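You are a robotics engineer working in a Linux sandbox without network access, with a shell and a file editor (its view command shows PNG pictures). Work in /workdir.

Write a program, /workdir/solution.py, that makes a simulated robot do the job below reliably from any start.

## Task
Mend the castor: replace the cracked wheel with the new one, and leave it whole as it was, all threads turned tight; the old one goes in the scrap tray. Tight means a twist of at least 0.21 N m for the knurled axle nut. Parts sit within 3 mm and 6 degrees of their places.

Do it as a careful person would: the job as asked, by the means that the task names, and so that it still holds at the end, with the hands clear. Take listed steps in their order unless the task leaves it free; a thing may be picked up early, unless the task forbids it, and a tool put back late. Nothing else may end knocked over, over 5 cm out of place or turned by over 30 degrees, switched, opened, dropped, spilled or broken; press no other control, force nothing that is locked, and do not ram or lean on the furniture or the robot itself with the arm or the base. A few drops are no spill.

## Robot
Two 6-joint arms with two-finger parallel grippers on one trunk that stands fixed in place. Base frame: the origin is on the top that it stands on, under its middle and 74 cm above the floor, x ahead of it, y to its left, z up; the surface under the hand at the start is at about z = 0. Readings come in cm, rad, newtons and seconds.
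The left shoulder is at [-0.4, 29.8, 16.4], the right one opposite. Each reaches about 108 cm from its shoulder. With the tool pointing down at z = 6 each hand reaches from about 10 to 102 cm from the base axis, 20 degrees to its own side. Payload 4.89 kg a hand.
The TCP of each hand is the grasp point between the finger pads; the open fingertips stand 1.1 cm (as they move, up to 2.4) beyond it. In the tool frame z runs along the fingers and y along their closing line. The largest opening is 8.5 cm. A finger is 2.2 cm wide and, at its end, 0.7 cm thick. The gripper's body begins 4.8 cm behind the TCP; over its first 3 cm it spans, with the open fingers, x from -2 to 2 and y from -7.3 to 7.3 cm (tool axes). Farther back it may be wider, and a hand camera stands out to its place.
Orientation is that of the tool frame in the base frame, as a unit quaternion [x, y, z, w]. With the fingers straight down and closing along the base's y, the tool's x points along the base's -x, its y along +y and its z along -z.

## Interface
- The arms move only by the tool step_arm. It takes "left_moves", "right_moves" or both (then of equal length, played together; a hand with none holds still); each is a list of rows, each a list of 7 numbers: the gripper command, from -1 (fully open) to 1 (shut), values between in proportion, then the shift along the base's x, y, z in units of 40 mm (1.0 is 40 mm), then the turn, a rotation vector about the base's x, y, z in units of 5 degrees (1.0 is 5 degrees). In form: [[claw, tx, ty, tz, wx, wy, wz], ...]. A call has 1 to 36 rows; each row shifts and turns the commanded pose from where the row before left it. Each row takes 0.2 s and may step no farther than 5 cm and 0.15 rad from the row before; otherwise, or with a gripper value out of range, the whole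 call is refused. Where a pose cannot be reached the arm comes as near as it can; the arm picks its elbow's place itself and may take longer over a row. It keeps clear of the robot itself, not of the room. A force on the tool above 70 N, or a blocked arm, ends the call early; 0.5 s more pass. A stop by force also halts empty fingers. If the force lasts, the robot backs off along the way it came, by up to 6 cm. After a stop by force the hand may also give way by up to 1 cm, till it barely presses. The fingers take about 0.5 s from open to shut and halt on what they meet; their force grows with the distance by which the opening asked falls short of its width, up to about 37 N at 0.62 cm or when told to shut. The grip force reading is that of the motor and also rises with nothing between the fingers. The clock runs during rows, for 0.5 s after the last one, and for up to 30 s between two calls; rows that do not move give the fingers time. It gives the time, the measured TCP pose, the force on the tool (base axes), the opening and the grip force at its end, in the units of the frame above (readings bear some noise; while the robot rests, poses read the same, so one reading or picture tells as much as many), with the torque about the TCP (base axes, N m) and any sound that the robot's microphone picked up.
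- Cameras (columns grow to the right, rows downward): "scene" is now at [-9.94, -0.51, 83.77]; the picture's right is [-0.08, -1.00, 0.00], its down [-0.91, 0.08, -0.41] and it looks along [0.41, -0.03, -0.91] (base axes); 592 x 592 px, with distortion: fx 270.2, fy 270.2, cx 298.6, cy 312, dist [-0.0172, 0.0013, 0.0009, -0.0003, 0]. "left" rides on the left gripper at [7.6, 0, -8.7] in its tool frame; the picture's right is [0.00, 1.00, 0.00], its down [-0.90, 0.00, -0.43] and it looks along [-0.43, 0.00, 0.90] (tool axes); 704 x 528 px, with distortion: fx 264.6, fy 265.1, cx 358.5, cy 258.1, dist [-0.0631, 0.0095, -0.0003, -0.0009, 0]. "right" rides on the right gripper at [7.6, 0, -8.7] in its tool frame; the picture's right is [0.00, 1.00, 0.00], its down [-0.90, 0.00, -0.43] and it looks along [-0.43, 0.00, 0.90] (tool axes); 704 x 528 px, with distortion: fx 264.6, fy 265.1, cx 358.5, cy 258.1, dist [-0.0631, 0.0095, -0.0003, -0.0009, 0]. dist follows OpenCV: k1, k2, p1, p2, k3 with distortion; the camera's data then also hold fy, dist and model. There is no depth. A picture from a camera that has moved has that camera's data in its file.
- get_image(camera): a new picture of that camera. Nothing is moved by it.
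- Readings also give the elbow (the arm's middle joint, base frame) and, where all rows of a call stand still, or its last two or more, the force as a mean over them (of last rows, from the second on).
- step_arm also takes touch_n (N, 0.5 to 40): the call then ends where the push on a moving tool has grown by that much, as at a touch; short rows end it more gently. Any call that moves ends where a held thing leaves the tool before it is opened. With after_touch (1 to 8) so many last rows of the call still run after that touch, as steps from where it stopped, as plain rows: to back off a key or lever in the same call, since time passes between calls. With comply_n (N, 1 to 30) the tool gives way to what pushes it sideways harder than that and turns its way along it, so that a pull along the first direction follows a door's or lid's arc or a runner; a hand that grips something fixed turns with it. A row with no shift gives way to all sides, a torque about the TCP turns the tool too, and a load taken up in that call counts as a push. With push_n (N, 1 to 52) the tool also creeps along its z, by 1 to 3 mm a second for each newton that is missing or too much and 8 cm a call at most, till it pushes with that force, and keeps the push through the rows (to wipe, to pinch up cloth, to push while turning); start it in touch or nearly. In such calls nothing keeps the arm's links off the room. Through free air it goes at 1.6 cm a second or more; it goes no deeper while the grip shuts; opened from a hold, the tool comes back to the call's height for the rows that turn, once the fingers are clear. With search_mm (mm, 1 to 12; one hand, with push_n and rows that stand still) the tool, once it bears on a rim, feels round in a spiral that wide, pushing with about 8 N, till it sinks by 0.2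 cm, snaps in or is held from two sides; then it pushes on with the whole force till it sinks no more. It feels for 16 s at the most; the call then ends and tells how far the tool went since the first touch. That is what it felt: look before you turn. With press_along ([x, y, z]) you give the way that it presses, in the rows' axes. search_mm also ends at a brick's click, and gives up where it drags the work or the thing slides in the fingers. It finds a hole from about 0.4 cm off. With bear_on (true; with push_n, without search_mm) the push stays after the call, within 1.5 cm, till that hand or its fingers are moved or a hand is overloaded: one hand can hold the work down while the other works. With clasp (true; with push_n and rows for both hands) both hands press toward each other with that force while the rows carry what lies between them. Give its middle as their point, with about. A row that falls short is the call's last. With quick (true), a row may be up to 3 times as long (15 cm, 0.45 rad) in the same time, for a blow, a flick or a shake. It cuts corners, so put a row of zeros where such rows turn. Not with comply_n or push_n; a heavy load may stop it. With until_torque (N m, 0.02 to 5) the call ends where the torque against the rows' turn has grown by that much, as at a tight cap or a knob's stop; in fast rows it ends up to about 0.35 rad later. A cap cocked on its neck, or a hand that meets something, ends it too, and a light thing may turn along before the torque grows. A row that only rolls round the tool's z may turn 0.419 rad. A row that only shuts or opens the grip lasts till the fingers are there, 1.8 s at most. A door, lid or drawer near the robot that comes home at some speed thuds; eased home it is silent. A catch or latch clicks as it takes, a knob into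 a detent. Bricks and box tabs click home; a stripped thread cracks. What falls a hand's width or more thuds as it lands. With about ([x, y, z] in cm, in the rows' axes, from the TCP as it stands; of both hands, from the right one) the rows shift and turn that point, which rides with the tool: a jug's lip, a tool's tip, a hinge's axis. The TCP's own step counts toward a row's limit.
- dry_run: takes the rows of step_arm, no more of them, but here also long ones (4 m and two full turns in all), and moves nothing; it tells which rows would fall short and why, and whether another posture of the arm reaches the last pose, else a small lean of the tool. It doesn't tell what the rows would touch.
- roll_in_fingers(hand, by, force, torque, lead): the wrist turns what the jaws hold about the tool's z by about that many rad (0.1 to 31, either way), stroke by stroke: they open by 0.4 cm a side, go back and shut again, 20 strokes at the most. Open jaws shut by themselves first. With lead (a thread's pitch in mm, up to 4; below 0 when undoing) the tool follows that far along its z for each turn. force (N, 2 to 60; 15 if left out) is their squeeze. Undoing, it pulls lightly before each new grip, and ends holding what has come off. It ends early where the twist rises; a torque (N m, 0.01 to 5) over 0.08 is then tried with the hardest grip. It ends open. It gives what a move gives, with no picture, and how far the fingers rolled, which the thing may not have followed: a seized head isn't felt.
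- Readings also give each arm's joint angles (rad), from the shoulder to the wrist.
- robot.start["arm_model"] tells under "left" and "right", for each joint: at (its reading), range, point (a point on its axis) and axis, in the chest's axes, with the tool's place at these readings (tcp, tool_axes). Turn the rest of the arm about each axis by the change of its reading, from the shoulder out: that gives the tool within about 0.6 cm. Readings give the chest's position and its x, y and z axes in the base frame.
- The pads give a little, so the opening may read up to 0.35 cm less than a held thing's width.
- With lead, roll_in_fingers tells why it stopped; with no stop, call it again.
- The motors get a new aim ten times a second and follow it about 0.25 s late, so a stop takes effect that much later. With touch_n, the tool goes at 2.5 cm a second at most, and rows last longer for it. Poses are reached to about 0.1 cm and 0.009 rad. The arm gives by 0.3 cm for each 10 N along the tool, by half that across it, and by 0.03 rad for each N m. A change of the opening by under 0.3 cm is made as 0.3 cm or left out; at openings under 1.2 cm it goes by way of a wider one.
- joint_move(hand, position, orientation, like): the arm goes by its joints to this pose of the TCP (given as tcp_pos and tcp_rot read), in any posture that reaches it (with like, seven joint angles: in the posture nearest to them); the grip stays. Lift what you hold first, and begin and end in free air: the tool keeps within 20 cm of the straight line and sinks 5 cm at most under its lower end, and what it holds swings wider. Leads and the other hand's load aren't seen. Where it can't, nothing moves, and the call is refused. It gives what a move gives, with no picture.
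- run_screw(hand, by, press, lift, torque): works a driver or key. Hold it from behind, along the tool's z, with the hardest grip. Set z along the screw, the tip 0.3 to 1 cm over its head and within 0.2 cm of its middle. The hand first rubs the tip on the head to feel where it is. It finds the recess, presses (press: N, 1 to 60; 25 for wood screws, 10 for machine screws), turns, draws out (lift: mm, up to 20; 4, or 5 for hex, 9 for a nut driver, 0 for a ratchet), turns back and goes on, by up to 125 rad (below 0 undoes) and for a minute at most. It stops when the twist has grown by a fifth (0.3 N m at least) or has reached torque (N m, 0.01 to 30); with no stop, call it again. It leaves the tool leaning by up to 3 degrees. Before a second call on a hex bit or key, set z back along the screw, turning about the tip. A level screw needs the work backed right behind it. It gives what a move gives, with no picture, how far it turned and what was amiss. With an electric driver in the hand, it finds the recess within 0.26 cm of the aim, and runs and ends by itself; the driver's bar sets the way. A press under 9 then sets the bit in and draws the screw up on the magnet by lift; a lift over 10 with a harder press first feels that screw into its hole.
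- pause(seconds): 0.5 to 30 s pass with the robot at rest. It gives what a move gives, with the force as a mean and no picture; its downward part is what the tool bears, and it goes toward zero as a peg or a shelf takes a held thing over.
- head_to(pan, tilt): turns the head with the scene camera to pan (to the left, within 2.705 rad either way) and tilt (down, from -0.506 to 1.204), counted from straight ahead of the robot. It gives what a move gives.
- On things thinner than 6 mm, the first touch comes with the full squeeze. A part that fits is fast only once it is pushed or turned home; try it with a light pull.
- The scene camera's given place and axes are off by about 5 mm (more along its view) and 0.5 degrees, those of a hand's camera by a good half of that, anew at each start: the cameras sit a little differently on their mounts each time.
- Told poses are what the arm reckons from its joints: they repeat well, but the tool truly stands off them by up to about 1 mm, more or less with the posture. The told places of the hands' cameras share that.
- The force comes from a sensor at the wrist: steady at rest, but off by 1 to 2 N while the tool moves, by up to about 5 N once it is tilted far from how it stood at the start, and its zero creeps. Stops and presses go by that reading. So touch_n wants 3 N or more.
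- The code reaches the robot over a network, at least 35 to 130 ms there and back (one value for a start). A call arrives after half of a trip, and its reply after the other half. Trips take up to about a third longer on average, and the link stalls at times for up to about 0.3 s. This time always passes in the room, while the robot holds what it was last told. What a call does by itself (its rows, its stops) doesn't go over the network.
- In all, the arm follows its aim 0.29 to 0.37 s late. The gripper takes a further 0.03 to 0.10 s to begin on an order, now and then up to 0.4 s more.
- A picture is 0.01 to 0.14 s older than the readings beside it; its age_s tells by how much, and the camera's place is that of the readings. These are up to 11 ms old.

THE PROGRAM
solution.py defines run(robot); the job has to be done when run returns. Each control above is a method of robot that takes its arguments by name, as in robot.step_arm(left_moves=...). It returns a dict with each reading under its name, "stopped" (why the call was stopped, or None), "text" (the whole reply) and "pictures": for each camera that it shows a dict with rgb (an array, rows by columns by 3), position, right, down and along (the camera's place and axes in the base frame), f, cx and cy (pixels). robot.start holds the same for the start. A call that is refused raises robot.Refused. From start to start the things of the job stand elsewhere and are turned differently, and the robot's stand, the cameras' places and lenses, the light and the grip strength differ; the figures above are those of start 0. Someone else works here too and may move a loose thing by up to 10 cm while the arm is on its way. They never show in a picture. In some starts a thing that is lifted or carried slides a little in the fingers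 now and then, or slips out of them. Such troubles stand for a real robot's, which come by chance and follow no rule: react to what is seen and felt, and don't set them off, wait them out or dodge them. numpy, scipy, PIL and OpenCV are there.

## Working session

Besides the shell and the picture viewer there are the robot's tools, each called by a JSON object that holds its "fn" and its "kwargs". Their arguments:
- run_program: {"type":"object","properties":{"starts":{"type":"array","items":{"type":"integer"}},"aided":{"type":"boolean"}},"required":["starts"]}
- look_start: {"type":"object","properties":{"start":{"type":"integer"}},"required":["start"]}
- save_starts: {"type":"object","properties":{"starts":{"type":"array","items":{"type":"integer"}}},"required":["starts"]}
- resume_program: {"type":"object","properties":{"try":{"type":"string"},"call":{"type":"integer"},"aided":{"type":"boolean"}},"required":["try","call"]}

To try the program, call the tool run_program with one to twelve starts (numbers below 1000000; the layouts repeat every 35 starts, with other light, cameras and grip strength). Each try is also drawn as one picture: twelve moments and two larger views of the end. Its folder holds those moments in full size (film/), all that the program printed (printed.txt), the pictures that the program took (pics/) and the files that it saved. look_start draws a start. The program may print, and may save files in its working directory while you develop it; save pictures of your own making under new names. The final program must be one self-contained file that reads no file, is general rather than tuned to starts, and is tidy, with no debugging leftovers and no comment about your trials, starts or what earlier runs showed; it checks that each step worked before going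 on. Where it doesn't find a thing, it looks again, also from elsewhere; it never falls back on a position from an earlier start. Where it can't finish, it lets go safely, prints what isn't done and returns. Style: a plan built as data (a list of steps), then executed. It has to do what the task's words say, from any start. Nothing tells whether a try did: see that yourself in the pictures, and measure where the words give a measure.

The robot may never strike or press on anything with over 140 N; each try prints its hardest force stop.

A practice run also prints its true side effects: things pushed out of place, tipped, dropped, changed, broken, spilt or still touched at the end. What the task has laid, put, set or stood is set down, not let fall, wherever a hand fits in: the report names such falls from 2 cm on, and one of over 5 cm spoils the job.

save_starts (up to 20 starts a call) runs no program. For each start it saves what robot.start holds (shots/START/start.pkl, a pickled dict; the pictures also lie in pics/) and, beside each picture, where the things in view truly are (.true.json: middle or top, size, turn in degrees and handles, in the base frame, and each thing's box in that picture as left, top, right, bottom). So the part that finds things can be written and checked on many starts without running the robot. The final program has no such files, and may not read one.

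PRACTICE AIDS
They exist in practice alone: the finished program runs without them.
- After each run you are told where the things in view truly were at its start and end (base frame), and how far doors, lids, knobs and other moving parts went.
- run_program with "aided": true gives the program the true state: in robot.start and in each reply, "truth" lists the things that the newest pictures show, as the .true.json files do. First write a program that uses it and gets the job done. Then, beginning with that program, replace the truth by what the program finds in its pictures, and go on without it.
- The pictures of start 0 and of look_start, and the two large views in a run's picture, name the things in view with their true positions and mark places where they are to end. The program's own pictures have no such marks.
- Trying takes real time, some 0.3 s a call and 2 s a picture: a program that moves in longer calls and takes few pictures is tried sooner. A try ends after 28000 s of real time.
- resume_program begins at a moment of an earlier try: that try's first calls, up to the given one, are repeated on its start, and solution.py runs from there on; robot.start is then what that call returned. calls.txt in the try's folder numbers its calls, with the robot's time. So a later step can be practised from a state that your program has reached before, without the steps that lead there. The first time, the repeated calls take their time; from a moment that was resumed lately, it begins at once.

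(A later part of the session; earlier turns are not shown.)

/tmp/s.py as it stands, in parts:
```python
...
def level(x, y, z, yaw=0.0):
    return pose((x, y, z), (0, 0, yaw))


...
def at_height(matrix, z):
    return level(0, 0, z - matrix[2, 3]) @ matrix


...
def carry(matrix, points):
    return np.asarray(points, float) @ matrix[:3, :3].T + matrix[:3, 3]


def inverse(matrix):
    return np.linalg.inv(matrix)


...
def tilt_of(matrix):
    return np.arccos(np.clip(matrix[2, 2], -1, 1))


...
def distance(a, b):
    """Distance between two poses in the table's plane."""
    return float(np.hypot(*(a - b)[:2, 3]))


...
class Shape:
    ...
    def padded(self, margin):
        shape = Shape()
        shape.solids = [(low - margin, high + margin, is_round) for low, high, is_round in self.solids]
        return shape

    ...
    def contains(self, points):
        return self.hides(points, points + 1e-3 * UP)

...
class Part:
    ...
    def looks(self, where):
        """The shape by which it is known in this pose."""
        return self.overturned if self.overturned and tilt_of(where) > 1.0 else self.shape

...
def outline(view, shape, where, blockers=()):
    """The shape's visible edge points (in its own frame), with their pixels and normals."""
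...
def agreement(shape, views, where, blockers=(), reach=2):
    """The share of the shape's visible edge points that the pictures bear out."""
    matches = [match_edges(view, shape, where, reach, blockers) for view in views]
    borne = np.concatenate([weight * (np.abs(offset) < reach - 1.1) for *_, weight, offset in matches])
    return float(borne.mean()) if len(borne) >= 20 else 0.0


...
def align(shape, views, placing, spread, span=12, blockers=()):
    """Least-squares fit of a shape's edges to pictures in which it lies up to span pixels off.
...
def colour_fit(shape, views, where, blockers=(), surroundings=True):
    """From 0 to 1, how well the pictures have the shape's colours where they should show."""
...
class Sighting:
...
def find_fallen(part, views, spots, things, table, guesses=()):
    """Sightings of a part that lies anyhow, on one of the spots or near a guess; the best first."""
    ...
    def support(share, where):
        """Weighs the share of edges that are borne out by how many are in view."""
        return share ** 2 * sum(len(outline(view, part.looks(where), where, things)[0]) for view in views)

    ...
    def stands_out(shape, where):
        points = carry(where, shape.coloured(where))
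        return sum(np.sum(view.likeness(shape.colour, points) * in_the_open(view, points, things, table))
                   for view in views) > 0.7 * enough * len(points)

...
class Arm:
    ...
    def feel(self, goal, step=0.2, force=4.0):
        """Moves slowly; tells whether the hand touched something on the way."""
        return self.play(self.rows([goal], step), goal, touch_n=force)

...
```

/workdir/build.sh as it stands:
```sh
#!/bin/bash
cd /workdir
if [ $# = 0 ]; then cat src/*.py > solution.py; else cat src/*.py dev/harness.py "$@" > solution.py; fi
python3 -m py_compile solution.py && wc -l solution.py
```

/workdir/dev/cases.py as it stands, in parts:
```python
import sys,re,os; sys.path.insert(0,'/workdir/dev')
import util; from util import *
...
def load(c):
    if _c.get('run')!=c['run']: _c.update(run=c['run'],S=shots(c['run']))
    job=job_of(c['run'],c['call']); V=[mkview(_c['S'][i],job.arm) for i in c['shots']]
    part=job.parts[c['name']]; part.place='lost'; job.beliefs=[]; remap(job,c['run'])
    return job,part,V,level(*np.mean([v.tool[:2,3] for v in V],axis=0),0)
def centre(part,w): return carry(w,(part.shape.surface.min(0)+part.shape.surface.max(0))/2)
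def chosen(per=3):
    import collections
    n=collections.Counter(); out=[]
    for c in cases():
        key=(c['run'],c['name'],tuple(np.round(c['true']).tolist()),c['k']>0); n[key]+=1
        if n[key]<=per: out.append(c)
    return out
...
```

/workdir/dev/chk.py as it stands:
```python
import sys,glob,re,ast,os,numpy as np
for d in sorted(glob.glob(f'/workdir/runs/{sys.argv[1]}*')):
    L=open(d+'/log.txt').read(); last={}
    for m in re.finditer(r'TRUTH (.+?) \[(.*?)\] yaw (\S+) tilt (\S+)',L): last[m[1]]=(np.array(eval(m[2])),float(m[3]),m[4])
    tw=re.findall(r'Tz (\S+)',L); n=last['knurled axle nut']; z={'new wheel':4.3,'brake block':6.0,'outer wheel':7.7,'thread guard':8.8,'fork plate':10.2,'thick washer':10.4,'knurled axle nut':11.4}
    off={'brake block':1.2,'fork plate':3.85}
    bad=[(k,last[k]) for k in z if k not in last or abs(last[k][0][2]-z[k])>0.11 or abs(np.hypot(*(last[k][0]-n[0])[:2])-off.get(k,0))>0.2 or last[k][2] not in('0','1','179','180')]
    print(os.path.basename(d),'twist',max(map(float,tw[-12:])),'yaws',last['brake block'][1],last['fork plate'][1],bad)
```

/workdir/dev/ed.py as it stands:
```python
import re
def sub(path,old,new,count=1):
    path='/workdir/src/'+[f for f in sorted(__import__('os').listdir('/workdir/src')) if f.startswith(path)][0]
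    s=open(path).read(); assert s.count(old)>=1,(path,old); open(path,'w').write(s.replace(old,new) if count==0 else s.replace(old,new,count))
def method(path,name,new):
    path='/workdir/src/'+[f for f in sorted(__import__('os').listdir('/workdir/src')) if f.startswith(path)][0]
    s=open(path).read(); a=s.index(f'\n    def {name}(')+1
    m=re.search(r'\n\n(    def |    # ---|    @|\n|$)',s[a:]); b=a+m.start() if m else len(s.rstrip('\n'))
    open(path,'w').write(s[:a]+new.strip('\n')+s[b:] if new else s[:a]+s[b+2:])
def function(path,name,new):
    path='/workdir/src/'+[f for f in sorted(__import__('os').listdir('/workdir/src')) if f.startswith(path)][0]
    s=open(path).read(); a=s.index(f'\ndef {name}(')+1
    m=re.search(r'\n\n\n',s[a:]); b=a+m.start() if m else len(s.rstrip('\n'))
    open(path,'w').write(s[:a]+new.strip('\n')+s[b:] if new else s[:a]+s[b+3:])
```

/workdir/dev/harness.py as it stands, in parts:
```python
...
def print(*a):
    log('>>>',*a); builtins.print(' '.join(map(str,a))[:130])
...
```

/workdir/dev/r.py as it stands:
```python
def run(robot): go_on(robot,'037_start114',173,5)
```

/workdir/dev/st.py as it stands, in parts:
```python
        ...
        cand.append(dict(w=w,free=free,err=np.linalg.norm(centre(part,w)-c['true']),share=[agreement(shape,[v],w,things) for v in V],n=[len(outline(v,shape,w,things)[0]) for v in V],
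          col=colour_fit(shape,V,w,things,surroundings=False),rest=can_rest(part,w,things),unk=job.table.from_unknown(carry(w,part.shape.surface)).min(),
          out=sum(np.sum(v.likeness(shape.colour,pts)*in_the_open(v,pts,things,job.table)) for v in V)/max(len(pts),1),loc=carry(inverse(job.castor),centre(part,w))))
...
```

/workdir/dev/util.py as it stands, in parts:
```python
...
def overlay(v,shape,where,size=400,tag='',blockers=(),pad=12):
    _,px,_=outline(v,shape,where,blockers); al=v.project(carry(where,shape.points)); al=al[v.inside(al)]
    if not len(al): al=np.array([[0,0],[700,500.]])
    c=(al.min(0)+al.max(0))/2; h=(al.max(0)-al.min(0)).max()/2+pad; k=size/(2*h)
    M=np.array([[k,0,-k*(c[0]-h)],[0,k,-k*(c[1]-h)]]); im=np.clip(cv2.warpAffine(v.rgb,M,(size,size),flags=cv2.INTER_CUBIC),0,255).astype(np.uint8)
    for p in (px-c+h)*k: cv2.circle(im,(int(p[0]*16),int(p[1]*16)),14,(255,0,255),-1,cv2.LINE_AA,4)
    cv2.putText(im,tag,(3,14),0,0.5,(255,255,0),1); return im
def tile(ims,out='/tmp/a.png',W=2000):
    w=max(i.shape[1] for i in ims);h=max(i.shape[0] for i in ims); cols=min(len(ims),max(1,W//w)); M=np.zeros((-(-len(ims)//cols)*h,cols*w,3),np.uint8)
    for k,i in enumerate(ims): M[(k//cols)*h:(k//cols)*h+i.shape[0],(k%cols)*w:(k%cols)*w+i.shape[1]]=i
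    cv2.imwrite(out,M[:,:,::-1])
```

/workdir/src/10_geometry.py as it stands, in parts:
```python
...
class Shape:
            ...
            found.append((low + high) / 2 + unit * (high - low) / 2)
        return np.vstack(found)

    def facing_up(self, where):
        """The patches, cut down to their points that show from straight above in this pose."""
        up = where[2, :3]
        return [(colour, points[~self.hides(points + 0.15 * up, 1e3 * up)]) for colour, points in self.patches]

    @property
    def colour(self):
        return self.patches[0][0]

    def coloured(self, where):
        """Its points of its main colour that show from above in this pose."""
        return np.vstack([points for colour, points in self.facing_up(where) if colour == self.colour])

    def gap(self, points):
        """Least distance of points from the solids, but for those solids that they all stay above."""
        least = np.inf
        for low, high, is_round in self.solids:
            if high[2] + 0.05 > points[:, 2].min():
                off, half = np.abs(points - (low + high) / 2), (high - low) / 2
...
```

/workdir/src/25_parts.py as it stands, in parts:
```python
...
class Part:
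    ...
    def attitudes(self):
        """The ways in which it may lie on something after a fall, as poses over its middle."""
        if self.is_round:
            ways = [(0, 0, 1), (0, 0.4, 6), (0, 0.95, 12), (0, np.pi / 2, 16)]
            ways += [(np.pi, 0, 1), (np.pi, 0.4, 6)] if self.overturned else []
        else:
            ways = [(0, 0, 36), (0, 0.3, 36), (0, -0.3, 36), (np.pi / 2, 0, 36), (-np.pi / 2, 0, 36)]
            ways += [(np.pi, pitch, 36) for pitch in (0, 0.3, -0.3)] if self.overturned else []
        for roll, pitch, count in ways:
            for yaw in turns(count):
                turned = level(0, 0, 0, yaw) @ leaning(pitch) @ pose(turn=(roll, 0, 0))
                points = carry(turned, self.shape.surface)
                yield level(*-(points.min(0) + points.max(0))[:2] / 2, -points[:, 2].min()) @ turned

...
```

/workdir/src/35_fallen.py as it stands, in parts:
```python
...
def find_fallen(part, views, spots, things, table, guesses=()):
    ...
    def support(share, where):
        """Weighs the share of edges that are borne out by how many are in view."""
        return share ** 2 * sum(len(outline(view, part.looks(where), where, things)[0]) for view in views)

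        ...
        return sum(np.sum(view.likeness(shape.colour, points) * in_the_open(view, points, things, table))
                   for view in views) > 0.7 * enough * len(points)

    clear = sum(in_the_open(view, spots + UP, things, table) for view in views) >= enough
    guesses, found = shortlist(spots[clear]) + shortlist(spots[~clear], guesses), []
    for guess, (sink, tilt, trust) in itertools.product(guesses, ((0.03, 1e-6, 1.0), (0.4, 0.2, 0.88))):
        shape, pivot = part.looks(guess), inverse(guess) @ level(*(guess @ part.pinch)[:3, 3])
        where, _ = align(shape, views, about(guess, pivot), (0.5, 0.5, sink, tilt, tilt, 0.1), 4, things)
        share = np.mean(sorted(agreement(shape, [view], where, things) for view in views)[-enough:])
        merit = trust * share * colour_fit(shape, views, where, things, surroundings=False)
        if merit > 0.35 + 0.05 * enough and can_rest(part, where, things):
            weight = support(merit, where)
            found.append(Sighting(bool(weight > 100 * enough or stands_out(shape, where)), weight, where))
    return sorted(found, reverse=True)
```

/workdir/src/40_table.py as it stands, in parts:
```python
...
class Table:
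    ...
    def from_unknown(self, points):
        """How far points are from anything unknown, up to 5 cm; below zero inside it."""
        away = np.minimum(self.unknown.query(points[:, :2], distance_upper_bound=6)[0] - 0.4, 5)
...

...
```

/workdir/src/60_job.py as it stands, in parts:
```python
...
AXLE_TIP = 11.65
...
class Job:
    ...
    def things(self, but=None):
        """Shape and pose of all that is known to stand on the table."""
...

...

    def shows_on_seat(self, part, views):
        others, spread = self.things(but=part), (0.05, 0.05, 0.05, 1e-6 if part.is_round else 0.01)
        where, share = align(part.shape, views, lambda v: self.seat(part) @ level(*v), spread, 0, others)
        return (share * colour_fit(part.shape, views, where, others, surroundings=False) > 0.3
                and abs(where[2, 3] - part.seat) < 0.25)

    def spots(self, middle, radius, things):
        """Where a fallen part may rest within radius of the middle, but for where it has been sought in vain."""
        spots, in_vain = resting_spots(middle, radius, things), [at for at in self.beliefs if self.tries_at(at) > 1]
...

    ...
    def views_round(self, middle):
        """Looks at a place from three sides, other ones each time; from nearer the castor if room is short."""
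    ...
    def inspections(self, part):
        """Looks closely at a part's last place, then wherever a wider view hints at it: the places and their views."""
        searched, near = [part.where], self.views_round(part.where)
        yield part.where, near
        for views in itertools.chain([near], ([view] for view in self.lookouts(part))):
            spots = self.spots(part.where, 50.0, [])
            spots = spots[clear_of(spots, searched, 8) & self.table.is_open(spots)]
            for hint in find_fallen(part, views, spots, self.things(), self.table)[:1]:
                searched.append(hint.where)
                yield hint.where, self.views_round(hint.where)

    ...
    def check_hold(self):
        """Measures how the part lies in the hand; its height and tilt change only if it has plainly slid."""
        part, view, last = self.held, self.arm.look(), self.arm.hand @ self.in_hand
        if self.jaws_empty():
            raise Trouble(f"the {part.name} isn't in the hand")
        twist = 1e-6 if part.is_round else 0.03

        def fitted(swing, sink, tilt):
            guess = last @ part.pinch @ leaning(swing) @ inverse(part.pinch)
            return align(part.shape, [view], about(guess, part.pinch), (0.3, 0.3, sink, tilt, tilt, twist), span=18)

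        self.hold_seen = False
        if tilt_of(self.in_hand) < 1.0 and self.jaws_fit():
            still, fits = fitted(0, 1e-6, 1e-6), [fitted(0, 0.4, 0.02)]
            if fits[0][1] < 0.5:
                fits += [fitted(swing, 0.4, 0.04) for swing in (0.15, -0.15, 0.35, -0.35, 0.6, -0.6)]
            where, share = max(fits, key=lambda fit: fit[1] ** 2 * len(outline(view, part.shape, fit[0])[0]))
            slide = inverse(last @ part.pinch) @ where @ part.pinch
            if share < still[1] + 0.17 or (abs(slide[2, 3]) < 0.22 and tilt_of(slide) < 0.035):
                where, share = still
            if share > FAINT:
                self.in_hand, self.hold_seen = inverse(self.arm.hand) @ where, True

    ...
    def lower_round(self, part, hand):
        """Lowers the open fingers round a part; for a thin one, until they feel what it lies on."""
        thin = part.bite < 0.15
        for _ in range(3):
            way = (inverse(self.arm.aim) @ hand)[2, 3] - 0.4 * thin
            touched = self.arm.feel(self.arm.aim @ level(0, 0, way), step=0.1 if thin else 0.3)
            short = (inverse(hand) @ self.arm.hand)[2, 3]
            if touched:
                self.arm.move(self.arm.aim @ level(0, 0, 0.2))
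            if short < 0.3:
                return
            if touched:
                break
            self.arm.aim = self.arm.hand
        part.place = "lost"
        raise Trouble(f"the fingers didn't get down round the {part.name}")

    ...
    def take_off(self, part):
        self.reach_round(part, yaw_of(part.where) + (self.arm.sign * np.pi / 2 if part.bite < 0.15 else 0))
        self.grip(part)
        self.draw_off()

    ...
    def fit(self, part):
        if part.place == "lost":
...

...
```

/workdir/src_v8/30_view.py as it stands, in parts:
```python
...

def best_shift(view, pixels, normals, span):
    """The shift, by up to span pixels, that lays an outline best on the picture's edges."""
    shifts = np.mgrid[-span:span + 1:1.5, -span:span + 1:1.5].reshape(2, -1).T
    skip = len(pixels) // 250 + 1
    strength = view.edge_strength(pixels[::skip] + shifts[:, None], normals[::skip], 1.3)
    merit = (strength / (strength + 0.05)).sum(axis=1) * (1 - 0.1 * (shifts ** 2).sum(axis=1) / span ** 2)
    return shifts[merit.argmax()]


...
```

```bash
cd /workdir && grep -n "bite < 0.15" src/*.py; cat > /tmp/e.py <<'EOF'
import sys,glob; sys.path.insert(0,'/workdir/dev')
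from ed import *
sub('25','''    @property
    def height(self):''','''    @property
    def is_thin(self):
        return self.height < 0.6

    @property
    def height(self):''')
sub('60','''        thin = part.bite < 0.15
        for _ in range(3):
            way = (inverse(self.arm.aim) @ hand)[2, 3] - 0.4 * thin
            touched = self.arm.feel(self.arm.aim @ level(0, 0, way), step=0.1 if thin else 0.3)
''','''        for _ in range(3):
            way = (inverse(self.arm.aim) @ hand)[2, 3] - 0.4 * part.is_thin
            touched = self.arm.feel(self.arm.aim @ level(0, 0, way), step=0.1 if part.is_thin else 0.3)
''')
sub('60','if part.bite < 0.15 else 0','if part.is_thin else 0')
method('60','shows_on_seat','''
    def shows_on_seat(self, part, views):
        others, spread = self.things(but=part), (0.05, 0.05, 0.05, 1e-6 if part.is_round else 0.01)
        where, share = align(part.shape, views, lambda v: self.seat(part) @ level(*v), spread, 0, others)
        merit = share * colour_fit(part.shape, views, where, others, surroundings=False)
        return (merit > (0.3 if part.is_thin else 0.4) and abs(where[2, 3] - part.seat) < 0.25
                and edges_in_view(part.shape, views, where, others) > 40)
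''')
sub('30','''def best_shift(''','''def edges_in_view(shape, views, where, blockers=()):
    return sum(len(outline(view, shape, where, blockers)[0]) for view in views)


def best_shift(''')
sub('60','len(outline(view, part.shape, fit[0])[0])','edges_in_view(part.shape, [view], fit[0])')
sub('35','sum(len(outline(view, part.looks(where), where, things)[0]) for view in views)','edges_in_view(part.looks(where), views, where, things)')
function('35','can_rest','''
def can_rest(part, where, things, table):
    """Whether a part in this pose stays out of the table and all things, and doesn't balance high up on one."""
    points, lowest = carry(where, part.shape.surface), part.lowest(where)
    inside = sum(shape.padded(-0.1).contains(carry(inverse(at), points)).mean() for shape, at in things)
    return (inside < 0.3 and np.median(table.from_unknown(points)) > 1.6 and lowest > -0.35
            and (lowest < 1.0 or abs(where[2, 2]) > 0.68))
''')
sub('35','''        share = np.mean(sorted(agreement(shape, [view], where, things) for view in views)[-enough:])
        merit = trust * share * colour_fit(shape, views, where, things, surroundings=False)
        if merit > 0.35 + 0.05 * enough and can_rest(part, where, things):
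            weight = support(merit, where)
            found.append(Sighting(bool(weight > 100 * enough or stands_out(shape, where)), weight, where))
''','''        shares = np.sort([agreement(shape, [view], where, things) for view in views])
        shares *= colour_fit(shape, views, where, things, surroundings=False)
        merit, from_all_sides = trust * shares[-enough:].mean(), len(views) > 2 and shares[0] > 0.39
        if (from_all_sides or merit > 0.35 + 0.05 * enough) and can_rest(part, where, things, table):
            weight = support(merit, where)
            sure = from_all_sides or weight > 100 * enough or stands_out(shape, where)
            found.append(Sighting(bool(sure), weight, where))
''')
sub('25','(0, 0.4, 6), (0, 0.95, 12), (0, np.pi / 2, 16)]','(0, 0.35, 6), (0, 0.68, 10), (0, 1.0, 12), (0, np.pi / 2, 16)]')
sub('60','''        yield part.where, near
''','''        yield part.where, near
        if 10 < distance(part.where, self.castor) < 25:
            yield self.castor, self.views_round(self.castor)
''')
EOF
python3 /tmp/e.py; cat > dev/ev.py <<'EOF'
import sys; sys.path.insert(0,'/workdir/dev')
from cases import *
k=int(sys.argv[1]); C=chosen(); C=[c for c in C if len(sys.argv)<3 or c['name'] in sys.argv[2:]]
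for i,c in enumerate(C):
    if (i*2>=len(C))!=k: continue
    job,part,V,mid=load(c); things=job.things(); d=np.hypot(*(mid[:2,3]-c['true'][:2])); t=time.process_time()
    on_axle = [at_height(job.castor, z) for z in np.arange(part.seat, AXLE_TIP, 0.3)]
    seat=job.shows_on_seat(part,V); on=np.linalg.norm(centre(part,job.seat(part))-c['true'])<0.4
    if seat and on: continue
    r=find_fallen(part,V,job.spots(mid,14.0,things),things,job.table,on_axle)
    err=np.linalg.norm(centre(part,r[0].where)-c['true']) if r else -1
    good=r and r[0].sure and 0<=err<0.35
    if seat!=on or not good and (r or d<14): print(c['run'],c['name'],c['tilt'],f'd{d:.0f} seat {seat} {on}',r and (r[0].sure,int(r[0].support),np.round(r[0].where[:3,3],1).tolist(),int(np.degrees(tilt_of(r[0].where)))),f'err {err:.2f} {time.process_time()-t:.0f}s',flush=True)
print('done')
EOF
export OMP_NUM_THREADS=1 OPENBLAS_NUM_THREADS=1; python3 dev/ev.py 0 > /tmp/o1 2>&1 & python3 dev/ev.py 1 > /tmp/o2 2>&1; wait; cat /tmp/o1 /tmp/o2
```

```text
src/60_job.py:361:        thin = part.bite < 0.15
src/60_job.py:385:        self.reach_round(part, yaw_of(part.where) + (self.arm.sign * np.pi / 2 if part.bite < 0.15 else 0))
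033_start106 washer 154 d3 seat False False (True, 217, [34.3, -32.1, -0.0], 0) err 1.16 7s
033_start112 washer 0 d19 seat False False (True, 46, [22.8, 3.4, 1.3], 89) err 24.27 10s
037_start114 washer 0 d15 seat False False (False, 50, [45.5, -14.7, 1.0], 66) err 10.42 8s
done
040_start126 washer 125 d0 seat False False (True, 218, [48.9, -24.1, -0.0], 0) err 2.03 6s
done
```

```bash
cd /workdir && cat > /tmp/v4.py <<'EOF'
import sys; sys.path.insert(0,'/workdir/dev')
from cases import *
c=[c for c in chosen() if c['run']=='033_start112'][2]; job,part,V,mid=load(c); things=job.things()
r=find_fallen(part,V,job.spots(mid,14.0,things),things,job.table); w=r[0].where
print(c,[(n,p.place,np.round(p.where[:2,3],1)) for n,p in job.parts.items()],[agreement(part.shape,[v],w,things) for v in V])
tile([overlay(v,part.shape,w,400,pad=50) for v in V])
EOF
python3 /tmp/v4.py
```

```text
{'run': '033_start112', 'call': 160, 'shots': [20, 21, 22], 'name': 'washer', 'said': 'astray', 'true': array([ 1.8, 15.9,  0.3]), 'tilt': 0, 'k': 0} [('cracked wheel', 'seat', array([26.9, 14.1])), ('brake block', 'seat', array([26.9, 14.1])), ('outer wheel', 'seat', array([26.9, 14.1])), ('thread guard', 'seat', array([26.9, 14.1])), ('fork plate', 'seat', array([26.9, 14.1])), ('washer', 'lost', array([17.4,  4.3])), ('nut', 'table', array([43.1, 23.9])), ('new wheel', 'table', array([17.1,  4.1]))] [0.4772174589990862, 0.4470762009135266, 0.26036835870463143]
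```

View /tmp/a.png

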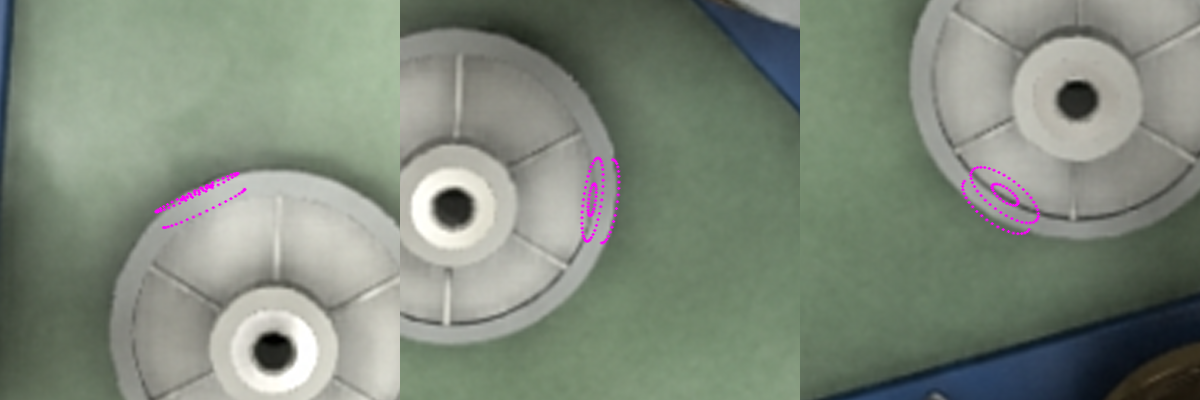

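```bash
cd /workdir && echo "def run(robot): go_on(robot,'041_start138',118,5)" > dev/r.py; ./build.sh dev/r.py
```

```text
1895 solution.py
```

{"fn": "resume_program", "kwargs": {"try": "041_start138", "call": 118, "aided": true}}

```text
start 138: the program ran to its end; ended at 295 s after 53 calls; force stops 0; side effects: none; picture: runs/042_start138/film.png
truly, at the start (base frame, cm): new wheel middle [40.6, -30.9, 1.4], turned 101.0 degrees; brake block middle [29.1, -14.7, 6.0], turned -45.0 degrees; outer wheel middle [28.3, -15.6, 7.7], turned -45.0 degrees; thread guard middle [28.3, -15.6, 8.8], turned -45.0 degrees; fork plate middle [31.0, -12.8, 10.2], turned -45.0 degrees; knurled axle nut middle [28.3, -15.6, 11.4], turned -45.0 degrees; cracked wheel middle [28.3, -15.6, 4.3], turned -45.0 degrees; scrap tray top [8.1, 13.1, 0.4], turned -45.0 degrees; leaflet middle [52.0, 4.3, 13.3], turned -43.0 degrees
truly, at the end (base frame, cm): new wheel middle [40.6, -30.9, 1.4], turned 101.0 degrees; brake block middle [29.1, -14.7, 6.0], turned -45.0 degrees; outer wheel middle [28.3, -15.6, 7.7], turned -45.0 degrees; thread guard middle [28.3, -15.5, 8.8], turned -47.0 degrees; fork plate middle [31.0, -12.8, 10.2], turned -45.0 degrees; thick washer middle [22.7, 1.9, 0.3], turned 36.0 degrees; knurled axle nut middle [52.9, -29.9, 0.8], turned 39.0 degrees; cracked wheel middle [28.3, -15.6, 4.3], turned -45.0 degrees; scrap tray top [8.1, 13.1, 0.4], turned -45.0 degrees; scrap tray middle [8.1, 13.1, 2.0], turned -45.0 degrees; leaflet middle [52.0, 4.3, 13.3], turned -43.0 degrees
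inspect washer astray [ 27.1 -18.5   8.9] 37 true ([27.0, -18.5, 8.9], 139)
inspect washer table [22.8  1.9  0.2] 0 true ([22.7, 1.9, 0.3], 180)
```

```bash
cd /workdir && echo "def run(robot): go_on(robot,'041_start144',122,5)" > dev/r.py; ./build.sh dev/r.py
```

```text
1895 solution.py
```

{"fn": "resume_program", "kwargs": {"try": "041_start144", "call": 122, "aided": true}}

```text
start 144: the program ran to its end; ended at 272 s after 38 calls; force stops 0; side effects: none; picture: runs/043_start144/film.png
truly, at the start (base frame, cm): new wheel middle [42.9, -27.9, 1.4], turned 2.0 degrees; outer wheel middle [28.3, -15.6, 7.7], turned -45.0 degrees; thread guard middle [28.3, -15.6, 8.8], turned -45.0 degrees; fork plate middle [31.0, -12.8, 10.2], turned -45.0 degrees; knurled axle nut middle [28.3, -15.6, 11.4], turned -45.0 degrees; cracked wheel middle [28.3, -15.6, 4.3], turned -45.0 degrees; scrap tray top [8.1, 13.1, 0.4], turned -45.0 degrees; leaflet middle [50.1, 8.3, 13.3], turned -46.0 degrees
truly, at the end (base frame, cm): new wheel middle [42.9, -27.9, 1.4], turned 2.0 degrees; brake block middle [29.1, -14.7, 6.0], turned -45.0 degrees; outer wheel middle [28.3, -15.6, 7.7], turned -45.0 degrees; thread guard middle [28.3, -15.6, 8.8], turned -45.0 degrees; fork plate middle [31.0, -12.8, 10.2], turned -45.0 degrees; thick washer middle [43.0, -40.3, 0.3], turned -99.0 degrees; knurled axle nut middle [35.0, -38.0, 0.8], turned 46.0 degrees; cracked wheel middle [28.3, -15.6, 4.3], turned -45.0 degrees; scrap tray top [8.1, 13.1, 0.4], turned -45.0 degrees
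inspect washer astray [ 28.3 -13.8  10.7] 20 true ([28.2, -13.9, 10.8], 22)
Trouble in the step 'take off the washer': the washer is caught
```

```bash
cd /workdir && grep -v -E "align|colours|search|FALLEN" runs/043_start144/log.txt | cut -c1-190 | sed -n 10,50p; grep -v -E "align|colours|search|FALLEN" runs/041_start145/log.txt | grep -B12 -A6 "brake block has moved" | cut -c1-170
```

```text
  #137 image right (shot 2)
     TRUTH thick washer [28.2, -13.9, 10.8] yaw -75.0 tilt 22 [9.9, 11.8]
>>> inspect washer astray [ 28.3 -13.8  10.7] 20 true ([28.2, -13.9, 10.8], 22)
     GRIP [ 28.169 -14.042  13.15 ] yaw 1.18 slant [ 0.    -0.347 -0.   ] width 2.65 1.3 0.3s
  #139 t231 r2  [28.25, -11.18, 17.99] y2.684 t0.003 F [-0.2, -1.1, -0.4] Tz 0.0 o 4.0  
  #140 t235 r14  [27.49, -15.7, 17.98] y1.175 t0.347 F [0.1, -0.1, 0.5] Tz -0.01 o 4.0  
  #141 t236 r1 {'touch_n': 4.0} [27.52, -15.7, 17.86] y1.175 t0.344 F [-0.1, 0.0, 0.7] Tz -0.01 o 4.0  
  #142 t244 r36 {'touch_n': 4.0} [27.81, -14.6, 14.64] y1.175 t0.343 F [-0.1, -0.1, 0.6] Tz -0.01 o 4.0  
  #143 t249 r19 {'touch_n': 4.0} [28.06, -14.02, 12.93] y1.175 t0.344 F [-0.7, -0.7, 0.7] Tz 0.0 o 4.0  
  #144 t250 r2  [28.05, -14.02, 12.94] y1.175 t0.343 F [-0.8, -0.2, 1.0] Tz -0.02 o 2.57  
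  #145 t252 r6 {'touch_n': 12} [27.93, -14.08, 13.91] y1.179 t0.354 F [-0.5, 4.6, 4.4] Tz -0.03 o 2.57 the force on the tool changed by as much 
>>> Trouble in the step 'take off the washer': the washer is caught
STATE recover after call 145
  #147 t255 r9 {'touch_n': 12} [27.9, -14.35, 17.75] y1.177 t0.349 F [-0.3, -0.3, 0.0] Tz -0.03 o 2.57  
  #149 t258 r11  [42.96, -40.24, 17.74] y0.780 t0.012 F [0.0, 0.5, -0.8] Tz -0.01 o 2.57  
  #151 image right (shot 3)
     in hand [-0.429  0.057  0.02 ] [ 0.    -0.003  0.   ]
     TRUTH thick washer [42.6, -40.6, 15.7] yaw -99.0 tilt 2 [15.4, 16.0]
  #153 image right (shot 4)
  #154 t263 r3  [43.31, -39.95, 7.64] y0.781 t0.011 F [0.3, -0.4, -0.1] Tz 0.01 o 2.57  
  #155 t266 r10 {'touch_n': 4.0} [43.32, -39.97, 2.97] y0.781 t0.011 F [0.3, 0.7, 0.0] Tz 0.01 o 2.57  
  #156 t268 r13 {'touch_n': 4.0} [43.35, -39.95, 2.39] y0.781 t0.011 F [0.8, 0.4, 0.8] Tz 0.01 o 2.57 the force on the tool changed by as much 
     LETGO slant [-0.008  0.008  0.   ] part tilt 0.01 lowest -0.03
  #157 t269 r2  [43.35, -39.95, 2.39] y0.781 t0.011 F [0.5, 0.6, 0.1] Tz 0.0 o 3.97  
  #158 t271 r4  [43.32, -39.97, 18.07] y0.781 t0.012 F [0.5, 0.3, -0.5] Tz -0.02 o 3.97  
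  #160 image right (shot 5)
     TRUTH new wheel [42.9, -27.9, 1.4] yaw 2.0 tilt 0 [0.0, 2.8]
     TRUTH outer wheel [28.3, -15.6, 7.7] yaw -45.0 tilt 0 [6.2, 9.1]
     TRUTH thread guard [28.3, -15.6, 8.8] yaw -45.0 tilt 0 [8.3, 9.3]
     TRUTH fork plate [31.0, -12.8, 10.2] yaw -45.0 tilt 0 [9.4, 11.0]
     TRUTH knurled axle nut [35.0, -38.0, 0.8] yaw 46.0 tilt 0 [0.0, 1.6]
     TRUTH cracked wheel [28.3, -15.6, 4.3] yaw -45.0 tilt 0 [2.9, 5.7]
     TRUTH scrap tray [8.1, 13.1, 0.4] yaw -45.0 tilt None None
     TRUTH leaflet [50.1, 8.3, 13.3] yaw -46.0 tilt 0 [0.0, 26.5]
     TRUTH brake block [29.1, -14.7, 6.0] yaw -45.0 tilt 0 [4.9, 7.0]
     TRUTH thick washer [43.0, -40.3, 0.3] yaw -99.0 tilt 0 [0.0, 0.5]
     LETGO slant [ 0. -0. -0.] part tilt 0.01 lowest 2.82
  #303 t474 r2  [28.37, -15.5, 7.24] y0.786 t0.000 F [0.3, 0.3, -0.5] Tz 0.01 o 5.08  
  #304 t475 r3  [28.36, -15.48, 18.04] y0.786 t0.002 F [0.8, 0.0, -0.8] Tz -0.01 o 5.08  
  #306 image right (shot 43)
     TRUTH new wheel [28.3, -15.6, 4.3] yaw -168.0 tilt 0 [2.9, 5.7]
STATE STEP 12 fit the brake block after call 306
     GRIP [ 65.038 -34.006   2.685] yaw 0.78 slant [0. 0. 0.] width 4.2 1.3 0.1s
  #308 t478 r2  [28.37, -15.48, 18.02] y0.786 t0.000 F [0.6, 0.1, -0.7] Tz -0.01 o 5.47  
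  #309 t481 r12  [65.05, -34.05, 18.02] y0.777 t0.004 F [0.2, 0.6, -0.6] Tz 0.02 o 5.47  
  #311 image right (shot 44)
  #312 t484 r3  [65.03, -34.06, 6.74] y0.777 t0.004 F [0.6, -0.1, -0.2] Tz 0.01 o 5.47  
  #314 image right (shot 45)
>>> Trouble in the step 'fit the brake block': the brake block has moved
STATE recover after call 314
  #316 t493 r23 {'touch_n': 12} [65.02, -33.99, 17.99] y0.777 t0.004 F [0.1, 0.1, -1.3] Tz -0.01 o 5.47  
     GRIP [ 69.642 -21.83    2.685] yaw 0.95 slant [0. 0. 0.] width 4.2 1.3 0.1s
  #318 t494 r2  [65.03, -33.99, 17.98] y0.777 t0.004 F [0.4, 0.2, -1.2] Tz -0.01 o 5.47  
  #319 t496 r4  [69.66, -21.75, 17.99] y0.950 t0.007 F [0.5, -0.1, -0.9] Tz 0.0 o 5.47  
  #321 image right (shot 46)
>>> Trouble in the step 'fit the brake block': the brake block has moved
STATE recover after call 321
     GRIP [ 61.76  -29.095   2.685] yaw 0.56 slant [0. 0. 0.] width 4.2 1.3 0.1s
  #324 t500 r2  [69.66, -21.78, 17.99] y0.947 t0.004 F [0.4, -0.1, -0.6] Tz 0.0 o 5.47  
  #325 t501 r4  [61.73, -29.14, 17.95] y0.563 t0.003 F [0.9, 0.2, -0.3] Tz 0.01 o 5.47  
  #327 image right (shot 47)
  #328 t504 r3  [61.84, -29.14, 6.69] y0.566 t0.004 F [0.0, 0.1, -0.2] Tz 0.02 o 5.47  
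```

```bash
cd /workdir && python3 dev/chk.py 041_start1[34][0-79] ; rm -rf src_v8; cp -r src src_v8; ./build.sh dev/none.py; df -h /workdir | tail -1
```

```text
041_start136 twist 0.45 yaws -45.0 -45.0 []
041_start137 twist 0.53 yaws -45.0 -45.0 []
041_start139 twist 0.57 yaws -45.0 -45.0 []
041_start140 twist 0.56 yaws -45.0 -45.0 []
041_start141 twist 0.56 yaws -45.0 -45.0 []
041_start142 twist 0.54 yaws -45.0 -45.0 []
041_start143 twist 0.55 yaws -45.0 -45.0 []
041_start144 twist 0.54 yaws -45.0 -45.0 []
041_start145 twist 0.5 yaws -45.0 -45.0 []
041_start146 twist 0.56 yaws -45.0 -45.0 []
041_start147 twist 0.6 yaws -135.0 -135.0 []
1895 solution.py
/dev/vda        252G   14G   68G  18% /
```

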